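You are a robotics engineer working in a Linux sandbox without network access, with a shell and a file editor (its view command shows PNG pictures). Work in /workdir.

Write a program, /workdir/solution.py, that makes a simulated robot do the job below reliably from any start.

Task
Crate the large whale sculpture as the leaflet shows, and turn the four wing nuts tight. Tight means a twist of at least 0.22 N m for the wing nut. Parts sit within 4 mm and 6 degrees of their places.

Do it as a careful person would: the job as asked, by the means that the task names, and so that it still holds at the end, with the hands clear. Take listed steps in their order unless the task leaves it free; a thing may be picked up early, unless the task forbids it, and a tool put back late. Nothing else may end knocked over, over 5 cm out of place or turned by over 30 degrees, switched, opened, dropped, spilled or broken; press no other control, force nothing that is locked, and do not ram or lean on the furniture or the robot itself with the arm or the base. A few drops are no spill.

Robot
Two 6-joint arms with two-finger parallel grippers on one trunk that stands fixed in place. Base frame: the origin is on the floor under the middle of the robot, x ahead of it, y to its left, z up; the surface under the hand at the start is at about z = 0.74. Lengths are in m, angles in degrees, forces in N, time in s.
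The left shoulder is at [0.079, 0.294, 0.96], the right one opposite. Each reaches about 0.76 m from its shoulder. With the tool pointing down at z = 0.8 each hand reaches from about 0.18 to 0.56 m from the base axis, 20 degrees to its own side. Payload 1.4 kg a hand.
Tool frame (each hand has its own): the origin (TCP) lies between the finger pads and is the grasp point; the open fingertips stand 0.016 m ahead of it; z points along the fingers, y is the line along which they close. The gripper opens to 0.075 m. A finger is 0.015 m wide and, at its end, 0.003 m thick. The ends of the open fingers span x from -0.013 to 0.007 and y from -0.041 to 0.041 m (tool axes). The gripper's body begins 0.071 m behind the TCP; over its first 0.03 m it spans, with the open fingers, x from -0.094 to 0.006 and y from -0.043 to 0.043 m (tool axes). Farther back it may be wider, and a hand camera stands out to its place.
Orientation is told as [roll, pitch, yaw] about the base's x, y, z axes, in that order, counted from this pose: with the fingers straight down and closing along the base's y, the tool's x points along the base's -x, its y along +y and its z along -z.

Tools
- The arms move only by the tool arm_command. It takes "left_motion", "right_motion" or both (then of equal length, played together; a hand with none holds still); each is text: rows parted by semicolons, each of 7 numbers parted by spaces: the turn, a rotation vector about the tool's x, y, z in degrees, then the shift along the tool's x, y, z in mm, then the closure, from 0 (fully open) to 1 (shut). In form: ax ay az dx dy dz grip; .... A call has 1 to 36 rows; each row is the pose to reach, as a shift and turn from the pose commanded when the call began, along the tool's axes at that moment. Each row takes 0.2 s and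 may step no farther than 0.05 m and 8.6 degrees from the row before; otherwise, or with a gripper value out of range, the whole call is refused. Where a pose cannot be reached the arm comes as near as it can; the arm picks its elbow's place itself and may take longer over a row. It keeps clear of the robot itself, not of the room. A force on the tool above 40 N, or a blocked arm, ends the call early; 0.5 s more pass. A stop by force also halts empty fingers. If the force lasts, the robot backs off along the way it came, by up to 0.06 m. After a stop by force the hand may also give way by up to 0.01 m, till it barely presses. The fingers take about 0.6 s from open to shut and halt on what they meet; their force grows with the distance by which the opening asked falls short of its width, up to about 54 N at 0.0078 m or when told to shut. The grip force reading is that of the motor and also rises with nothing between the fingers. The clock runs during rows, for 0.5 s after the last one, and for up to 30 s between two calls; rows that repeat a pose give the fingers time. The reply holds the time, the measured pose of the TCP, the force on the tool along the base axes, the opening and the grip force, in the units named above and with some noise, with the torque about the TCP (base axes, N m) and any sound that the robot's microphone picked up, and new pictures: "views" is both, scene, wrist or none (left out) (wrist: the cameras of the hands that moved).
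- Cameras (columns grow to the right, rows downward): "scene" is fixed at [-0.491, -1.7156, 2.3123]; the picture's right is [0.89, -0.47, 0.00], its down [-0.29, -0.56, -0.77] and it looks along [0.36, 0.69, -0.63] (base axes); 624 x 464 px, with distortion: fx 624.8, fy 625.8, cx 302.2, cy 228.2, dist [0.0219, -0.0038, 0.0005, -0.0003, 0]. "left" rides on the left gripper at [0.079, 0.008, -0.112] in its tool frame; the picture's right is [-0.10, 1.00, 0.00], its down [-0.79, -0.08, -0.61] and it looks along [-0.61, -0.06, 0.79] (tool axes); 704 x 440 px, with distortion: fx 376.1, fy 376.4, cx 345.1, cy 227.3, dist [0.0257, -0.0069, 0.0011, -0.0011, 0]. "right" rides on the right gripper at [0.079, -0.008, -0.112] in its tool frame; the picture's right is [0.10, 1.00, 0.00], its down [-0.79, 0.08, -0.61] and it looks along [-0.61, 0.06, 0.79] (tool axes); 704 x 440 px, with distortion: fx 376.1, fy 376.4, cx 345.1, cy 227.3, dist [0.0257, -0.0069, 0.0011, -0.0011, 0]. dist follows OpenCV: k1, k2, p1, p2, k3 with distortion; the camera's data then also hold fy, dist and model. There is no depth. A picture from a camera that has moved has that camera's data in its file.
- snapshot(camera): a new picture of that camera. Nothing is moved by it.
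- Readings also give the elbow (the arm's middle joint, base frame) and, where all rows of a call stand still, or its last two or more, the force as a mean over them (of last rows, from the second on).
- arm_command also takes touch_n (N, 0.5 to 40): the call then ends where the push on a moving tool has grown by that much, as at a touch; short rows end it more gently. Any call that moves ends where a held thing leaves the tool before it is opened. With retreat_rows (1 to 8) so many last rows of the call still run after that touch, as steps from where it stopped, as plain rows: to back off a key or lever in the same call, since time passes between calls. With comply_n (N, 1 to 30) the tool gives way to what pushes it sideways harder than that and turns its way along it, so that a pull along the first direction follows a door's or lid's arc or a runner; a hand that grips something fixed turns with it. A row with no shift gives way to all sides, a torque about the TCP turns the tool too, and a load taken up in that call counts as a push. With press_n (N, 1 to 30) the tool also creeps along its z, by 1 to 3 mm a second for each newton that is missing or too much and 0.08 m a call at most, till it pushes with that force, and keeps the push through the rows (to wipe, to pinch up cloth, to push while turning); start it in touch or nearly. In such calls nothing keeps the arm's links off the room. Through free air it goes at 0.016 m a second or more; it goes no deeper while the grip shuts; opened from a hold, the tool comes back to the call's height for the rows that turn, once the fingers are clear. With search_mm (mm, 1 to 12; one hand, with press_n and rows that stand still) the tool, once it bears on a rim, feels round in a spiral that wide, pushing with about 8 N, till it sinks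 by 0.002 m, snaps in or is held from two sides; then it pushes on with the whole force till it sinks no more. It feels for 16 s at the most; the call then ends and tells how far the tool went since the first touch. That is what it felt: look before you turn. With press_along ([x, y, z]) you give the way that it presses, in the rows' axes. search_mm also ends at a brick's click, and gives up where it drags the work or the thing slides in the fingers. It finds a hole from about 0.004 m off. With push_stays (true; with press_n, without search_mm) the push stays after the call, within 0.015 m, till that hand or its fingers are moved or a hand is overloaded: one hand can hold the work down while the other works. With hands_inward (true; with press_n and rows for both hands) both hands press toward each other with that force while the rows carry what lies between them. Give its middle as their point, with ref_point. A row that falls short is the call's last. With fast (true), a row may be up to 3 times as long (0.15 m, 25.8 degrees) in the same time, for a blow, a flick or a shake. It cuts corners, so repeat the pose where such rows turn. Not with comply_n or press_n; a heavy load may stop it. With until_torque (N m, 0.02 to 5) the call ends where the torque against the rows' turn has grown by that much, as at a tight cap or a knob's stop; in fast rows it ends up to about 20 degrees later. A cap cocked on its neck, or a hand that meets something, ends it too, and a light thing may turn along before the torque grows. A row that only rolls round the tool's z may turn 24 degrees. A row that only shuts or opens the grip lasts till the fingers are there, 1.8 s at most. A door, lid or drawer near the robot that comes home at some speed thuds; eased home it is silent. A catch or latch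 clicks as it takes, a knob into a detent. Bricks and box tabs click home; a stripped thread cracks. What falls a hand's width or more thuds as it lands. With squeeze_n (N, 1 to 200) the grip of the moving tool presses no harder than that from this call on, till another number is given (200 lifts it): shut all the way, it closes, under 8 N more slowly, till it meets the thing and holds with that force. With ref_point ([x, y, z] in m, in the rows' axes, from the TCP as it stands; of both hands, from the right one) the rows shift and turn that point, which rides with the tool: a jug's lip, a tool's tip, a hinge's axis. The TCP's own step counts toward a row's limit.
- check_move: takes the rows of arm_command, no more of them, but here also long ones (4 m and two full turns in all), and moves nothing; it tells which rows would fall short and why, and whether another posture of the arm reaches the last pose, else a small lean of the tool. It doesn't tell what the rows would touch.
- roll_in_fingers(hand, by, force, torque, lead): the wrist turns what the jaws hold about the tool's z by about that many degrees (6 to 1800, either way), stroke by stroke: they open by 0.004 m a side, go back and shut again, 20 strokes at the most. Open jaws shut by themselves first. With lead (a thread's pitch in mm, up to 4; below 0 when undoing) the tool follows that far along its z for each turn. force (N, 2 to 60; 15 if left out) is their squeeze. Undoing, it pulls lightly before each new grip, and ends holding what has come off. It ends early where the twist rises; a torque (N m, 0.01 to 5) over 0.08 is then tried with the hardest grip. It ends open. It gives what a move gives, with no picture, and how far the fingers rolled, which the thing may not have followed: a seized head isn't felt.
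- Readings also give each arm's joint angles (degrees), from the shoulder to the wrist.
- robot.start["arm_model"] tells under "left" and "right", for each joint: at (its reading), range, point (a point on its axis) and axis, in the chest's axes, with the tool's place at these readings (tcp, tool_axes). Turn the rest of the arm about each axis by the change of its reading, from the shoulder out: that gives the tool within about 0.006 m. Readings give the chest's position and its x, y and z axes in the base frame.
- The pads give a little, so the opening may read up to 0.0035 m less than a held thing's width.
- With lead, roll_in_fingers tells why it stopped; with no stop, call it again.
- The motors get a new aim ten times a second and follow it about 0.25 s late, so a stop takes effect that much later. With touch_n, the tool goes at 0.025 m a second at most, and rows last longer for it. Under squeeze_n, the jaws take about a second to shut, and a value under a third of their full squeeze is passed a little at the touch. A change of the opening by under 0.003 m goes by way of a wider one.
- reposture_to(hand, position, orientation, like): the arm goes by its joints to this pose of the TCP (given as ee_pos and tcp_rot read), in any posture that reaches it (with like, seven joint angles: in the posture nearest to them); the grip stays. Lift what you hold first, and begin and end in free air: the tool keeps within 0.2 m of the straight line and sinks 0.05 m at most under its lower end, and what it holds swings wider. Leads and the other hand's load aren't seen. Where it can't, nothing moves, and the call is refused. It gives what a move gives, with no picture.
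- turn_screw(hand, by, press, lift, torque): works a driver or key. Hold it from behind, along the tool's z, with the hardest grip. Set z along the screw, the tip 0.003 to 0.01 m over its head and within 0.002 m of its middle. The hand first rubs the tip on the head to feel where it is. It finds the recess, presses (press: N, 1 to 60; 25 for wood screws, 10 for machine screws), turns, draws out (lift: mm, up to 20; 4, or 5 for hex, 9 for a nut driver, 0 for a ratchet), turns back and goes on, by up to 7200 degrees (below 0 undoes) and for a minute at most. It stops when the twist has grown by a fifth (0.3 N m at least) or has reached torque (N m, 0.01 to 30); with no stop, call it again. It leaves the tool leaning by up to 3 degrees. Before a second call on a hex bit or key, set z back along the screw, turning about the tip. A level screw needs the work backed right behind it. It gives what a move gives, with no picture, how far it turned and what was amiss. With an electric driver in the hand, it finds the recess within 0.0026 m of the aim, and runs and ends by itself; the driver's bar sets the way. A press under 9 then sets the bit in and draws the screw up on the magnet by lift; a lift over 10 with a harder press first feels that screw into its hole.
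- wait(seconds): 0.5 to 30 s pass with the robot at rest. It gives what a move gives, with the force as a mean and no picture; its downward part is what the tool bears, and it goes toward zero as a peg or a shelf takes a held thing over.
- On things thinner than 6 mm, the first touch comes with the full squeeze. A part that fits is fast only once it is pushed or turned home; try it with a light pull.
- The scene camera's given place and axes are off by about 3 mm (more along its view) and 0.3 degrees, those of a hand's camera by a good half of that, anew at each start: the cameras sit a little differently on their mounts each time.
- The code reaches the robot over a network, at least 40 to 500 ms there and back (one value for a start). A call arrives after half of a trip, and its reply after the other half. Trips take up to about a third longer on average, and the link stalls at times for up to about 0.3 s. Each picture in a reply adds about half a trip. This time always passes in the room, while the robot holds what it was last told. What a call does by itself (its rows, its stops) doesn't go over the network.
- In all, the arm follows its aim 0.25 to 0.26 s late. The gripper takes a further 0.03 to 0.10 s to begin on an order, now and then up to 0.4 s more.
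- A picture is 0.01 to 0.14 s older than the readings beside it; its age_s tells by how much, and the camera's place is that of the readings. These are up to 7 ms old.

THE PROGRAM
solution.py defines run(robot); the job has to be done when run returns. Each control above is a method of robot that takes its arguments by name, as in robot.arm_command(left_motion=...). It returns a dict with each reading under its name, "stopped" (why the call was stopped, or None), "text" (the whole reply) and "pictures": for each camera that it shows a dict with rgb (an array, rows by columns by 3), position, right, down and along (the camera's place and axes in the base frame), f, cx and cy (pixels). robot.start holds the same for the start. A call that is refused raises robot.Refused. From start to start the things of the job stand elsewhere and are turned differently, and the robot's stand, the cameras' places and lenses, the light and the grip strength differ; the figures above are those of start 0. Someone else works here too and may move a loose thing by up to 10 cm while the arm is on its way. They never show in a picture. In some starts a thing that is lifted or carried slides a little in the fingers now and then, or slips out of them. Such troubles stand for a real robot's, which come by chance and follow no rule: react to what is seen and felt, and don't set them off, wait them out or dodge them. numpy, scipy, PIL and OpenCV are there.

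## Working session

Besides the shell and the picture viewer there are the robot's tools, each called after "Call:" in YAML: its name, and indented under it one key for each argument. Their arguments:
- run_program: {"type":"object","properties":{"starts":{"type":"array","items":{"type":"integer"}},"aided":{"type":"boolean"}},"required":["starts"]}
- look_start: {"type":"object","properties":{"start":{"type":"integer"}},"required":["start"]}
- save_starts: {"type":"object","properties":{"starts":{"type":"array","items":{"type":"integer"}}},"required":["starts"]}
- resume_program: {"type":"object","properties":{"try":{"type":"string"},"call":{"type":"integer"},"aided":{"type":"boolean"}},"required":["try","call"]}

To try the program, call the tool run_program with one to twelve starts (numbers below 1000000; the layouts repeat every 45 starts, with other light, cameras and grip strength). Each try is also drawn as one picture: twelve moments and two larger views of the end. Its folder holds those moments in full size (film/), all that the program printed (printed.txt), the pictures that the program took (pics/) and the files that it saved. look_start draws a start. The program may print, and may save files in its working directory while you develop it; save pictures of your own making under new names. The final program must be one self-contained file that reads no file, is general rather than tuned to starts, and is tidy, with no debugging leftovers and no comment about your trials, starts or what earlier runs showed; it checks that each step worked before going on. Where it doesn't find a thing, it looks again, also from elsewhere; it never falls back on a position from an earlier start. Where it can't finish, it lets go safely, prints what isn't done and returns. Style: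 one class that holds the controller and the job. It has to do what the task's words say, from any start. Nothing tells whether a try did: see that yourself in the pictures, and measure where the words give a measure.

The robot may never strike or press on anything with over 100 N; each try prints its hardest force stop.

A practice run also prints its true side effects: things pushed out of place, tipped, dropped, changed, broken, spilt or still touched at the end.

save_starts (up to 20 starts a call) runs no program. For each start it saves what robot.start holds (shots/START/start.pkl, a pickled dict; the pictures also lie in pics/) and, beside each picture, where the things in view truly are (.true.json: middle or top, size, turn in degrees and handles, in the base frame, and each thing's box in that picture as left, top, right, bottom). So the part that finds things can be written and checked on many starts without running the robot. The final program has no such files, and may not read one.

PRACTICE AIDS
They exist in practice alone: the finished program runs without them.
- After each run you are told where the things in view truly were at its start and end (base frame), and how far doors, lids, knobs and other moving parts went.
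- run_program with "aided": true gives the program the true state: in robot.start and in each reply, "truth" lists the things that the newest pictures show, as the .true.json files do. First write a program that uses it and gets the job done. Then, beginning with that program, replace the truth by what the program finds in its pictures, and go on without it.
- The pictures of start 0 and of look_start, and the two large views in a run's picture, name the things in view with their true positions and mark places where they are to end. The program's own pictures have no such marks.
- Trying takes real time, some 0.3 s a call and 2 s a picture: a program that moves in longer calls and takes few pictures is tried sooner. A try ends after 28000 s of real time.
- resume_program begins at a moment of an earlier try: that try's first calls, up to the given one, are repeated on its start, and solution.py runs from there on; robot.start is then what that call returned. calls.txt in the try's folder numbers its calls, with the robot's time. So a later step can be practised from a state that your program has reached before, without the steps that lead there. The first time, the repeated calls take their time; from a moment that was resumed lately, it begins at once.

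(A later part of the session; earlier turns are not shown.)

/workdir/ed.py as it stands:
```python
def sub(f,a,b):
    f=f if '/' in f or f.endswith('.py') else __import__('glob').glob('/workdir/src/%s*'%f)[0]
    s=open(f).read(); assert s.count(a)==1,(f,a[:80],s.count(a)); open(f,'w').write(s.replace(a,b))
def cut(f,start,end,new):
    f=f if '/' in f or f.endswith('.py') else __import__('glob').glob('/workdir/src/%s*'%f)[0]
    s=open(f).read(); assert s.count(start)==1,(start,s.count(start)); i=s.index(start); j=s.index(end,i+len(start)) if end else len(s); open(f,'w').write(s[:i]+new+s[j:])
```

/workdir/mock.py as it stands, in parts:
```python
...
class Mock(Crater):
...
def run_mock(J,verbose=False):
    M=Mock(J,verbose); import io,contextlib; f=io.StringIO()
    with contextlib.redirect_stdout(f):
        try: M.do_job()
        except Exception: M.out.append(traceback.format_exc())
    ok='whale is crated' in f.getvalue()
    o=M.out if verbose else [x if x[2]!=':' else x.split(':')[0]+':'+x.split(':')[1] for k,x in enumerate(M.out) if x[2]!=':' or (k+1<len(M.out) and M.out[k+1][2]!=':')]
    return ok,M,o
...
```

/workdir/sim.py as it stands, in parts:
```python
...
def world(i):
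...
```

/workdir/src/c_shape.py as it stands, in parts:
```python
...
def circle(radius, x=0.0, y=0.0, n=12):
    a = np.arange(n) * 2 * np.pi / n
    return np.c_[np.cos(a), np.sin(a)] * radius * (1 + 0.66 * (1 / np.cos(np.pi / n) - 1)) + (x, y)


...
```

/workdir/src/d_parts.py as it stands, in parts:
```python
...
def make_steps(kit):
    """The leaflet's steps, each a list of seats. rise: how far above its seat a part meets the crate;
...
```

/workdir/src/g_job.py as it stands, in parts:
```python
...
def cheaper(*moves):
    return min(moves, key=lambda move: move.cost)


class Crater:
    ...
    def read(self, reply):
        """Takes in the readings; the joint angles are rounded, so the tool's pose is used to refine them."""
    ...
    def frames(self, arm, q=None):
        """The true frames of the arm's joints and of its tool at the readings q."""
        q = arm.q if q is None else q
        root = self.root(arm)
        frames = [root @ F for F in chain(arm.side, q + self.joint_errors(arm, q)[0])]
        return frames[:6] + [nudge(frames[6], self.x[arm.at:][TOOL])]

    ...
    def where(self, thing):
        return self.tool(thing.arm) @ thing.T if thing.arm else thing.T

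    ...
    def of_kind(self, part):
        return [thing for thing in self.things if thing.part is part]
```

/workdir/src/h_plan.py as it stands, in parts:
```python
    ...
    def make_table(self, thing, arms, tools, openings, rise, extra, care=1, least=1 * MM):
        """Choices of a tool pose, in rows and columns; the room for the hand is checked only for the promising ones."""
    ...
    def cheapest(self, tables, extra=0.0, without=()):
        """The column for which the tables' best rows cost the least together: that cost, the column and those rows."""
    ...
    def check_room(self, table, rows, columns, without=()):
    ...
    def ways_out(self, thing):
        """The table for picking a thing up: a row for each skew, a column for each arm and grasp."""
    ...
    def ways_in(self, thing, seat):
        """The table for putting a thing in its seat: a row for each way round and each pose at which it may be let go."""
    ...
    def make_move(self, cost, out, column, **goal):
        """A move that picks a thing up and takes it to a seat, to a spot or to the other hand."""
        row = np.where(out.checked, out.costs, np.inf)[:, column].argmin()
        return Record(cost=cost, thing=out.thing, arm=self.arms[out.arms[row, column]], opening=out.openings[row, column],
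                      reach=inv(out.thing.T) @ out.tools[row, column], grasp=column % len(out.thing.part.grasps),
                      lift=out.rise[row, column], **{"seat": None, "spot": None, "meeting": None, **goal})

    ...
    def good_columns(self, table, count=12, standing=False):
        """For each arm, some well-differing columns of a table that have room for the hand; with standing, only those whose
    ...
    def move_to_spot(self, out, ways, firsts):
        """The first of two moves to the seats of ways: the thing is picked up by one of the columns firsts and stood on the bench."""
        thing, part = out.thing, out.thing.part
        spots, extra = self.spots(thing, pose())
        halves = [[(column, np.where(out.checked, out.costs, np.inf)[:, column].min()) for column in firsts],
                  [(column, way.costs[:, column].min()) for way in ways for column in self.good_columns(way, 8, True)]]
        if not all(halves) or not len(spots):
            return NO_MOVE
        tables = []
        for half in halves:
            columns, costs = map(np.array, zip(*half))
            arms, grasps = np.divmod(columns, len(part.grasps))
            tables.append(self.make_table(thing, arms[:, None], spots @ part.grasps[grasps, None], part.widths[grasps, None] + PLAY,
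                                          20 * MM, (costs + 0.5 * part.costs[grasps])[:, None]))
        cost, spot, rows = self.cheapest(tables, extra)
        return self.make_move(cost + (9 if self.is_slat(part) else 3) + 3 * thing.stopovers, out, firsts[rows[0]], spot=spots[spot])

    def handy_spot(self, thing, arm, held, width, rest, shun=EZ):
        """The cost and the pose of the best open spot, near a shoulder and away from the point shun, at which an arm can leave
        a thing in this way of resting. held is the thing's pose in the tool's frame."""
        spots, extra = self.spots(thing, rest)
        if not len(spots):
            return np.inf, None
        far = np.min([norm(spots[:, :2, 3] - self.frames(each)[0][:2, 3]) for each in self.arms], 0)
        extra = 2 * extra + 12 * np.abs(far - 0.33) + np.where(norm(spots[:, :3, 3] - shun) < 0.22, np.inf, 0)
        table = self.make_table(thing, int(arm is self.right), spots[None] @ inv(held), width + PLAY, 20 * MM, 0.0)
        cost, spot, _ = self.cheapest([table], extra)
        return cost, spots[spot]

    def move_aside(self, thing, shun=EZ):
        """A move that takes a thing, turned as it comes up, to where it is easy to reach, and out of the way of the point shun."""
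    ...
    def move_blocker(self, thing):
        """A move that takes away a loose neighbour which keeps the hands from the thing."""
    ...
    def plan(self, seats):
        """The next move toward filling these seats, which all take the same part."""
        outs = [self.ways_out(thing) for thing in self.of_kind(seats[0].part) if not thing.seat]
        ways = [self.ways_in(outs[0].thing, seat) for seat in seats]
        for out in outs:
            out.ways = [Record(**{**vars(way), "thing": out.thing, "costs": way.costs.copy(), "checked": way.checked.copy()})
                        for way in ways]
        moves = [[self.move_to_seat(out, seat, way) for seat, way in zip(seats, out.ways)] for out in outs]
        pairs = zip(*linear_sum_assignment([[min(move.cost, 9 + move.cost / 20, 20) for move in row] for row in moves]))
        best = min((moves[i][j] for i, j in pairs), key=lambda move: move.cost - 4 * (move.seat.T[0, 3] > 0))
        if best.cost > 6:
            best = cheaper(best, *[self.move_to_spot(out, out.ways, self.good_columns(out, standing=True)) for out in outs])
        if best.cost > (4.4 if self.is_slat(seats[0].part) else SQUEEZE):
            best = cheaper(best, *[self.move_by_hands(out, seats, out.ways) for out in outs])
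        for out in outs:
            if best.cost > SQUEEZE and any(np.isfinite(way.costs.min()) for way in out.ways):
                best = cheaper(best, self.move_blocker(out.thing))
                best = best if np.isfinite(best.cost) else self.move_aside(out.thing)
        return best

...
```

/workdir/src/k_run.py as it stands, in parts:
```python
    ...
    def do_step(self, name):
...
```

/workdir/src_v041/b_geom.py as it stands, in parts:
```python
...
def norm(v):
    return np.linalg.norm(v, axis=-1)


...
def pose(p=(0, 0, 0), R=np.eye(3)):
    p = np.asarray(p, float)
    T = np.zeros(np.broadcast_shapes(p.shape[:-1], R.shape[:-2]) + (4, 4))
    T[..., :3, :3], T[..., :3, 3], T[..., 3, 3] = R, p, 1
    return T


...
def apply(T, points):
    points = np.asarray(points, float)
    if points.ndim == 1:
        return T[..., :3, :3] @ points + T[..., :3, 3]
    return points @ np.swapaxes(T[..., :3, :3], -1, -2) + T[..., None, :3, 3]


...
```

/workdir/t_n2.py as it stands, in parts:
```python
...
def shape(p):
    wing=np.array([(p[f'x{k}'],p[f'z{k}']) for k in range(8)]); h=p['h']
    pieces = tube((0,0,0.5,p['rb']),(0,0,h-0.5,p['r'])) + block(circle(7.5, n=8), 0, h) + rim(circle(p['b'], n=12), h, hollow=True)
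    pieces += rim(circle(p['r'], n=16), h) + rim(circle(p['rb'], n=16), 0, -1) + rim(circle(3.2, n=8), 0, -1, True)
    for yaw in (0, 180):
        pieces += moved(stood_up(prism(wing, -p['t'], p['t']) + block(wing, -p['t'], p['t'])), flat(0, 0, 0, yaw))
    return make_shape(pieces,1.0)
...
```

```bash
cd /workdir && cat tmp/m2.txt | tail -1; tail -n +44 tmp/m1.txt | tr -d '\n'; echo; python - <<'E'
from ed import *
sub('h_','''            if best.cost > SQUEEZE and any(np.isfinite(way.costs.min()) for way in out.ways):
                best = cheaper(best, self.move_blocker(out.thing))
                best = best if np.isfinite(best.cost) else self.move_aside(out.thing)
''','''            if best.cost > SQUEEZE and np.isfinite(fitting := min(self.cheapest([way])[0] for way in out.ways)):
                aside = self.move_aside(out.thing)
                aside.cost += fitting + 8 * out.thing.stopovers
                best = cheaper(best, self.move_blocker(out.thing), aside)
''')
E
(timeout 280 python mock.py "[12,'041_start134']" v | tr -d '\n' > tmp/m2.txt 2>&1 &); timeout 280 python mock.py "['041_start170','041_start126']" v | tr -d '\n'; sleep 10; echo; cat tmp/m2.txt
```

```text
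35 FAIL 36s 284
   nu:r0/0:1.1041_start128 OK 65s 675    cr:r0/0:0.9    cr:r36R*:5.4    cr:r12/12:1.2    wh:l23*:9.4    wh:l48/48:1.3    po:r18/18:0.5    po:r54/54:2.6    po:r36/36:0.4    po:r48/48:0.3    lo:r24/24:2.7    lo:r18/18:1.5    sh:l30/30:0.8    sh:l12><92,50/30:4.4    lo:r30/30:0.4    lo:r18/18:1.9    sh:l24/24:0.1    sh:l18><74,47/42:4.2    li:r6/6:0.0    nu:r18/18:1.3    nu:r36/36:2.6    nu:r0/0:1.1    nu:r6/6:1.2
041_start170 OK 48s 704    cr:r36/36:1.7    cr:r25s28/12:5.6    wh:l36*:8.7    wh:l13*:11.1    wh:l49/49:3.4    po:r24/24:0.5    po:r36/36:0.3    po:r30/30:1.0    po:r48*:4.6    po:r66/66:1.4    lo:r12/12:0.8    lo:r36/36v75L:6.2 tamp-r    sh:l36/36v19:2.6    sh:l12><92,50/30:4.5    lo:r36/36v31L:4.0    lo:r24/24:0.1    sh:l36/36:0.2    sh:l54><52,80/6:4.4    li:r36/36:1.2    nu:r36/36:2.6    nu:l42/42:2.6    nu:r0/0:1.0    nu:r0/0:1.1041_start126 OK 51s 641    cr:r44s15/42:5.8    cr:l48s24/48:5.8 nohelp    wh:l36*:7.6    wh:l38/38:3.3    po:r24/24:0.5    po:r54s12/54:2.5    po:r18/18:0.1    po:r60/60:0.7    lo:r36/36v38:4.1    lo:r12/12:0.9    sh:l31/30:0.8    sh:l11><88,53/30:4.8    lo:r36/36:1.2    lo:r18/18:0.0    sh:l25/24:0.1    sh:r55/54v16:3.4    li:r12/12:0.0    nu:r18/18:3.2    nu:l6/6:1.2    nu:r6/6:1.3    nu:r42s15/42:6.2
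12 OK 51s 711    cr:r30/30:1.6    cr:r33s15/30:4.9    wh:l55*:10.0    wh:r42*:6.7    wh:r6/6:0.0    po:r24/24:0.5    po:r54/54:2.0    po:r36/36:0.2    po:r36/36:0.2    lo:r18/18:1.6    lo:r42/42v75L:6.3 tamp-r    sh:l36/36v19:2.7    sh:l54><41,92/6:5.0    nu:r33s50R*:14.2    lo:r42/42v31L:4.1    lo:r30/30:0.2    sh:l36/36:0.2    sh:l54><41,86/0:4.3    li:r12/12:0.0    nu:r30/30:2.4    nu:r36/36:2.5    nu:r0/0:0.9    nu:r6/6:1.1041_start134 OK 52s 706    cr:l54R*:5.3    cr:r12/12:1.2    cr:r54s12R*:12.0    cr:r12/12:1.2    wh:l42*:4.0    wh:r12/12:0.0    po:r36/36:0.2    po:r42/42:4.3    po:l66s12/66:5.5    po:r60/60:2.7    lo:l18/18:1.3    lo:r60/60v75L:7.4 tamp-r    sh:l30/30:0.8    sh:l36><74,82/30:5.0    lo:l30/30:0.2    lo:r60/60v31L:5.2    sh:l18/18:0.1    sh:l54><52,86/12:4.4    li:r24/24:1.1    nu:r24/24:1.7    nu:l30/30:3.7    nu:r0/0:1.1    nu:l12/12:1.3
```

```bash
cd /workdir && cat > mock2.py <<'E'
from mock import *
for i in eval(sys.argv[1]):
    t=time.time(); J=sim.world(i)
    J.steps={k:v for k,v in J.steps.items() if k in sys.argv[2].split(',')}
    ok,M,o=run_mock(J,True); print(i,'OK' if ok else 'FAIL','%.0fs'%(time.time()-t),M.n,*[x.strip() for x in o],flush=True)
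E
(timeout 570 python mock2.py "range(1,45,2)" cradles,whale > tmp/m2.txt 2>&1 &); timeout 570 python mock2.py "range(0,45,2)" cradles,whale > tmp/m1.txt; sleep 10; cat tmp/m1.txt tmp/m2.txt | sed 's/cr:[^ *]*:[0-9]\.[0-9] //g' | cut -c1-200
```

```text
0 OK 7s 65 wh:l6s12/6:2.5
2 OK 13s 93 po:r42*:6.3 cr:r48s12R*:9.4 wh:l48s12/48:3.6
4 OK 7s 80 wh:l38*:8.2 wh:l42/42:1.3
6 OK 10s 76 cr:r42R*:5.7 wh:l54/54:2.8
8 OK 7s 79 wh:l36*:3.5 wh:l6/6:0.0
10 OK 7s 81 wh:l23R*:8.4 wh:r36/36:0.3
12 OK 11s 97 wh:l55*:10.0 wh:r42*:6.7 wh:r6/6:0.0
14 OK 7s 65 wh:l17/17:2.0
16 OK 8s 81 wh:l46R><46,37/61:10.3 HIT-17arm@hand_over
18 OK 10s 92 cr:r54s28R*:13.8 wh:l33R*:10.1 wh:l42/42:1.3
20 OK 7s 74 nohelp wh:l36*:3.4 wh:r36/36:0.2
22 OK 11s 76 cr:r48R*:4.9 wh:l55/55:4.7
24 OK 8s 77 wh:l36*:6.8 wh:l38/38:3.2
26 OK 7s 64 wh:l32/32:3.1
28 OK 7s 61 wh:l36/36:0.4
30 OK 7s 64 wh:l48/48:1.3
32 OK 8s 79 wh:l36*:4.4 wh:r54/54:0.7
34 FAIL 10s 37 cr:r50s30/42:42.3 HIT-4thing@pick Traceback (most recent call last):
  File "/workdir/mock.py", line 65, in run_mock
    try: M.do_job()
         ~~~~~~~~^^
  File "all.py", line 2696, in do_job
    self.do_step(name)
    ~~~~~~~~~~~~^^^^^^
  File "all.py", line 2684, in do_step
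    self.advance(left)
    ~~~~~~~~~~~~^^^^^^
  File "/workdir/mock.py", line 57, in advance
    try: Crater.advance(s,seats)
         ~~~~~~~~~~~~~~^^^^^^^^^
  File "all.py", line 2665, in advance
    move = None if seats[0].foreseen else self.plan_ahead(seats)
                                          ~~~~~~~~~~~~~~~^^^^^^^
  File "all.py", line 1957, in plan_ahead
    out, own = self.ways_out(thing), [seat.part is thing.part for seat in empty].index(True)
                                     ~~~~~~~~~~~~~~~~~~~~~~~~~~~~~~~~~~~~~~~~~~~~~~~~~^^^^^^
ValueError: True is not in list
36 OK 8s 74 nohelp wh:l36*:4.1 wh:r48/48:0.3
38 OK 10s 92 cr:r30R*:5.9 wh:l23*:9.7 wh:l48/48:1.3
40 OK 8s 74 nohelp wh:l36*:6.3 wh:l38/38:3.3
42 OK 6s 61 nohelp wh:l24/24:0.1
44 OK 10s 109 cr:l54R*:5.1 cr:r48s12R*:9.2 wh:l42*:5.0 wh:r36/36:0.2
1 OK 7s 61 wh:r36/36:0.2
3 OK 7s 63 wh:r36/36:1.6
5 OK 7s 66 wh:l30/30:0.1
7 OK 7s 65 wh:l30/30:0.2
9 OK 7s 60 nohelp wh:l12/12:1.7
11 OK 9s 93 cr:l48R*:6.1 wh:l36*:4.1 wh:l36/36:0.6
13 OK 7s 76 nohelp wh:l23*:8.6 wh:l54/54:1.4
15 OK 7s 80 wh:l36*:3.4 wh:r36/36:0.2
17 OK 7s 61 nohelp wh:l30/30:0.1
19 OK 7s 64 wh:l36/36:0.4
21 OK 7s 61 wh:l23/23:5.5
23 OK 8s 79 wh:l23R*:8.8 wh:l54/54:1.4
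25 OK 13s 107 po:r54s12*:8.6 cr:r48R*:8.3 wh:l32*:9.3 wh:l55/55:3.6
27 OK 11s 111 cr:l54R*:6.3 cr:r60s12R*:10.9 wh:l37s12R*:14.0 wh:l43/43:3.5
29 OK 8s 76 wh:l23*:8.5 wh:l48/48:1.3
31 OK 9s 93 cr:l54s12R*:7.4 wh:l23*:10.3 wh:l49/49:3.5
33 OK 8s 65 wh:l30/30:0.1
35 FAIL 38s 284 cr:r36R*:5.1 wh:l36*:8.7 wh:l36*:16.7 wh:l36*:24.7 wh:l36*:32.7 wh:l36*:40.7 wh:l36*:48.7 wh:l36*:56.7 wh:l36*:64.7 wh:l36*:72.7 wh:l36*:80.7 wh:l36*:88.7 wh:l36*:96.7 wh:l36*:104.7 wh
37 OK 7s 61 wh:l30/30:0.1
39 OK 7s 64 wh:l21/21:1.9
41 OK 6s 65 wh:l12/12:0.0
43 OK 9s 94 cr:r49s28R*:9.5 wh:l54*:5.2 wh:r36/36:0.2
```

```bash
cd /workdir && cat > q.py <<'E'
from mock import *
J=sim.world(35)
J.steps={k:v for k,v in J.steps.items() if k in ('cradles',)}
ok,M,o=run_mock(J,True); print(o)
M.steps=make_steps(M.kit); seat=M.steps['whale'][0]; w=M.of_kind(M.kit.whale)[0]
def pic(M,extra,name):
    im=np.full((620,1250,3),255,np.uint8)
    P=lambda p:(np.c_[600-p[:,1]/MM,300-p[:,0]/MM]).astype(np.int32)
    for T,c in extra: cv2.arrowedLine(im,*[tuple(int(a) for a in x) for x in P(apply(T,np.array([[0,0,0],[0.02,0,0]])))],c,1)
    for t in M.things:
        for c in t.part.shape.corners: cv2.polylines(im,[cv2.convexHull(P(apply(t.T,c)))],True,(0,0,0))
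    for a in M.arms: cv2.circle(im,tuple(int(a) for a in P(M.frames(a)[0][None,:3,3]*(0.7,1,1))[0]),9,(255,0,0),-1)
    cv2.imwrite(name,im)
out=M.ways_out(w); way=M.ways_in(w,seat); part=w.part
spots,extra=M.spots(w,pose()); print(len(spots),M.bench)
firsts=M.good_columns(out,standing=True); seconds=M.good_columns(way,8,True)
def feas(cols):
    arms,grasps=np.divmod(np.array(cols),len(part.grasps))
    t=M.make_table(w,arms[:,None],spots@part.grasps[grasps,None],part.widths[grasps,None]+PLAY,20*MM,0.0)
    r,c=np.nonzero(np.isfinite(t.costs)); M.check_room(t,r,c)
    return t.costs.min(0)<20
a,b=feas(firsts),feas(seconds); print(len(firsts),len(seconds),a.sum(),b.sum(),(a&b).sum())
pic(M,[(T,(0,160,0)) for T in spots[a]]+[(T,(0,0,255)) for T in spots[b]],'tmp/a.png')
E
python q.py
```

```text
['\n   cr:r36/36:1.7', '\n   cr:r36R*:5.1', '\n   cr:r6/6:1.0']
1476 [[-0.21 -0.6 ]
 [ 0.27  0.55]]
8 9 485 395 0
```

View /workdir/tmp/a.png

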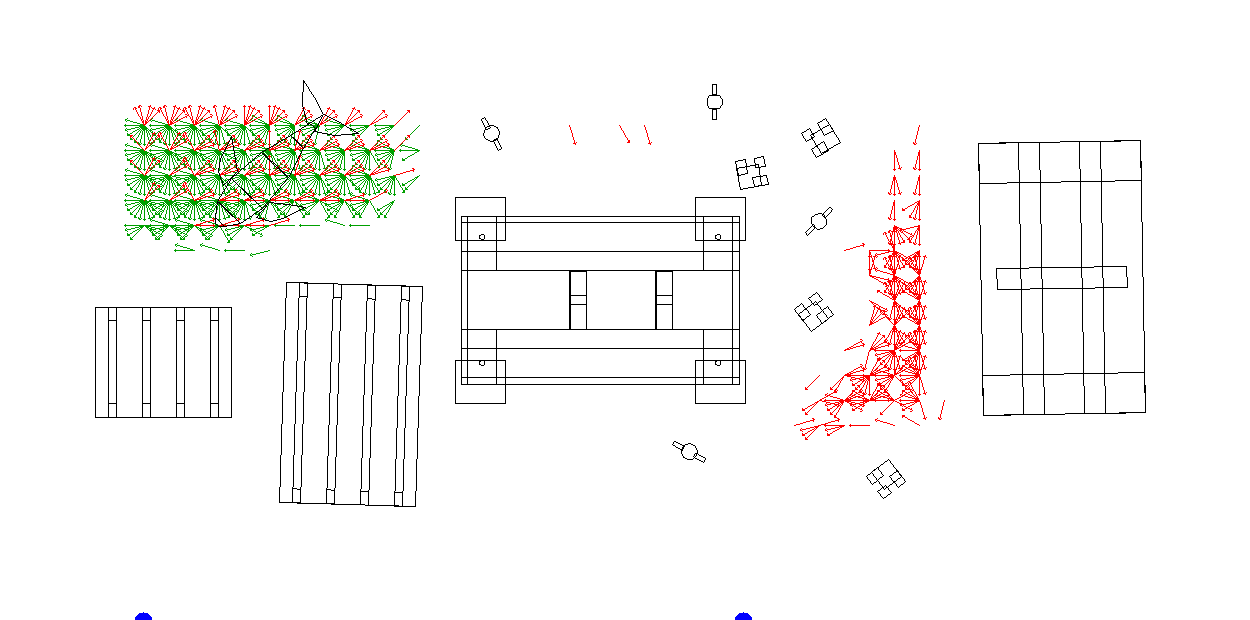

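```bash
cd /workdir && python - <<'E'
from ed import *
sub('h_','''        cost, spot, rows = self.cheapest(tables, extra)
        return self.make_move(cost + (9''','''        cost, spot, rows = self.cheapest(tables, extra)
        if cost > SQUEEZE and (suited := tables[1].costs.min(0) < SQUEEZE).any():
            # Where no spot suits both moves, the first brings the thing nearer to one that suits the second.
            marks = np.c_[spots[:, :2, 3] / 0.4, spots[:, :2, 0]]
            halfway = self.cheapest(tables[:1], extra + 12 + 5 * thing.stopovers + 8 * cdist(marks, marks[suited]).min(1))
            cost, spot, rows = min((cost, spot, rows), halfway, key=lambda choice: choice[0])
        return self.make_move(cost + (9''')
sub('h_','''        extra = 2 * extra + 12 * np.abs(far - 0.33) + np.where(norm(spots[:, :3, 3] - shun) < 0.22, np.inf, 0)
''','''        extra = 2 * extra + 12 * np.abs(far - 0.33) + np.where(norm(spots[:, :3, 3] - shun) < 0.22, np.inf, 0)
        extra += 5 * thing.stopovers * (norm(spots[:, :3, 3] - self.where(thing)[:3, 3]) < 0.06)
''')
sub('mock2.py',"J.steps={k:v for k,v in J.steps.items() if k in sys.argv[2].split(',')}","M0=Mock.do_step; Mock.do_step=lambda s,n:Crater.do_step(s,n) if n in sys.argv[2].split(',') else [setattr(x,'done',True) for x in s.steps[n]]")
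E
(timeout 570 python mock2.py "[35,34,16,12,27,25]" cradles,whale > tmp/m2.txt 2>&1 &); timeout 570 python mock.py "['041_start170']" v | tr -d '\n' ; sleep 25; echo; cat tmp/m2.txt | cut -c1-250
```

```text
041_start170 OK 50s 704    cr:r36/36:1.7    cr:r25s28/12:5.6    wh:l36*:17.9    wh:l13*:10.2    wh:l49/49:3.4    po:r24/24:0.5    po:r36/36:0.3    po:r30/30:1.0    po:r48*:4.6    po:r66/66:1.4    lo:r12/12:0.8    lo:r36/36v75L:6.2 tamp-r    sh:l36/36v19:2.6    sh:l12><92,50/30:4.5    lo:r36/36v31L:4.0    lo:r24/24:0.1    sh:l36/36:0.2    sh:l54><52,80/6:4.4    li:r36/36:1.2    nu:r36/36:2.6    nu:l42/42:2.6    nu:r0/0:1.0    nu:r0/0:1.1
35 OK 10s 108 cr:r36/36:1.7 cr:r36R*:5.1 cr:r6/6:1.0 wh:l36*:17.9 wh:l13*:10.1 wh:l55/55:3.5
34 OK 14s 88 cr:r44s15/42:4.9 cr:r50s30/42:42.3 HIT-4thing@pick nu:l48s47R*:15.7 wh:l43s12*:13.9 wh:l26/26:5.9
16 OK 8s 81 cr:l36/36:1.7 cr:r50s15/48:5.1 wh:l46R*:23.6 wh:l49s12/49:5.7
12 OK 10s 97 cr:r30/30:1.6 cr:r33s15/30:4.9 wh:l55*:24.7 wh:r42*:6.7 wh:r6/6:0.0
27 OK 10s 111 cr:l54R*:6.3 cr:r6/6:1.0 cr:r60s12R*:10.9 cr:r12/12:1.2 wh:l37s12R*:14.0 wh:l43/43:3.5
25 OK 14s 107 cr:r48/48:1.8 po:r54s12*:8.6 cr:r48R*:8.3 cr:r12/12:1.2 wh:l32*:9.3 wh:l55/55:3.6
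```

```bash
cd /workdir && python build.py dev && python -c "import ast;ast.parse(open('solution.py').read())" && rm -rf src_v043 && cp -r src src_v043 && python -m pyflakes solution.py 2>/dev/null | head
```

```text
(no output)
```

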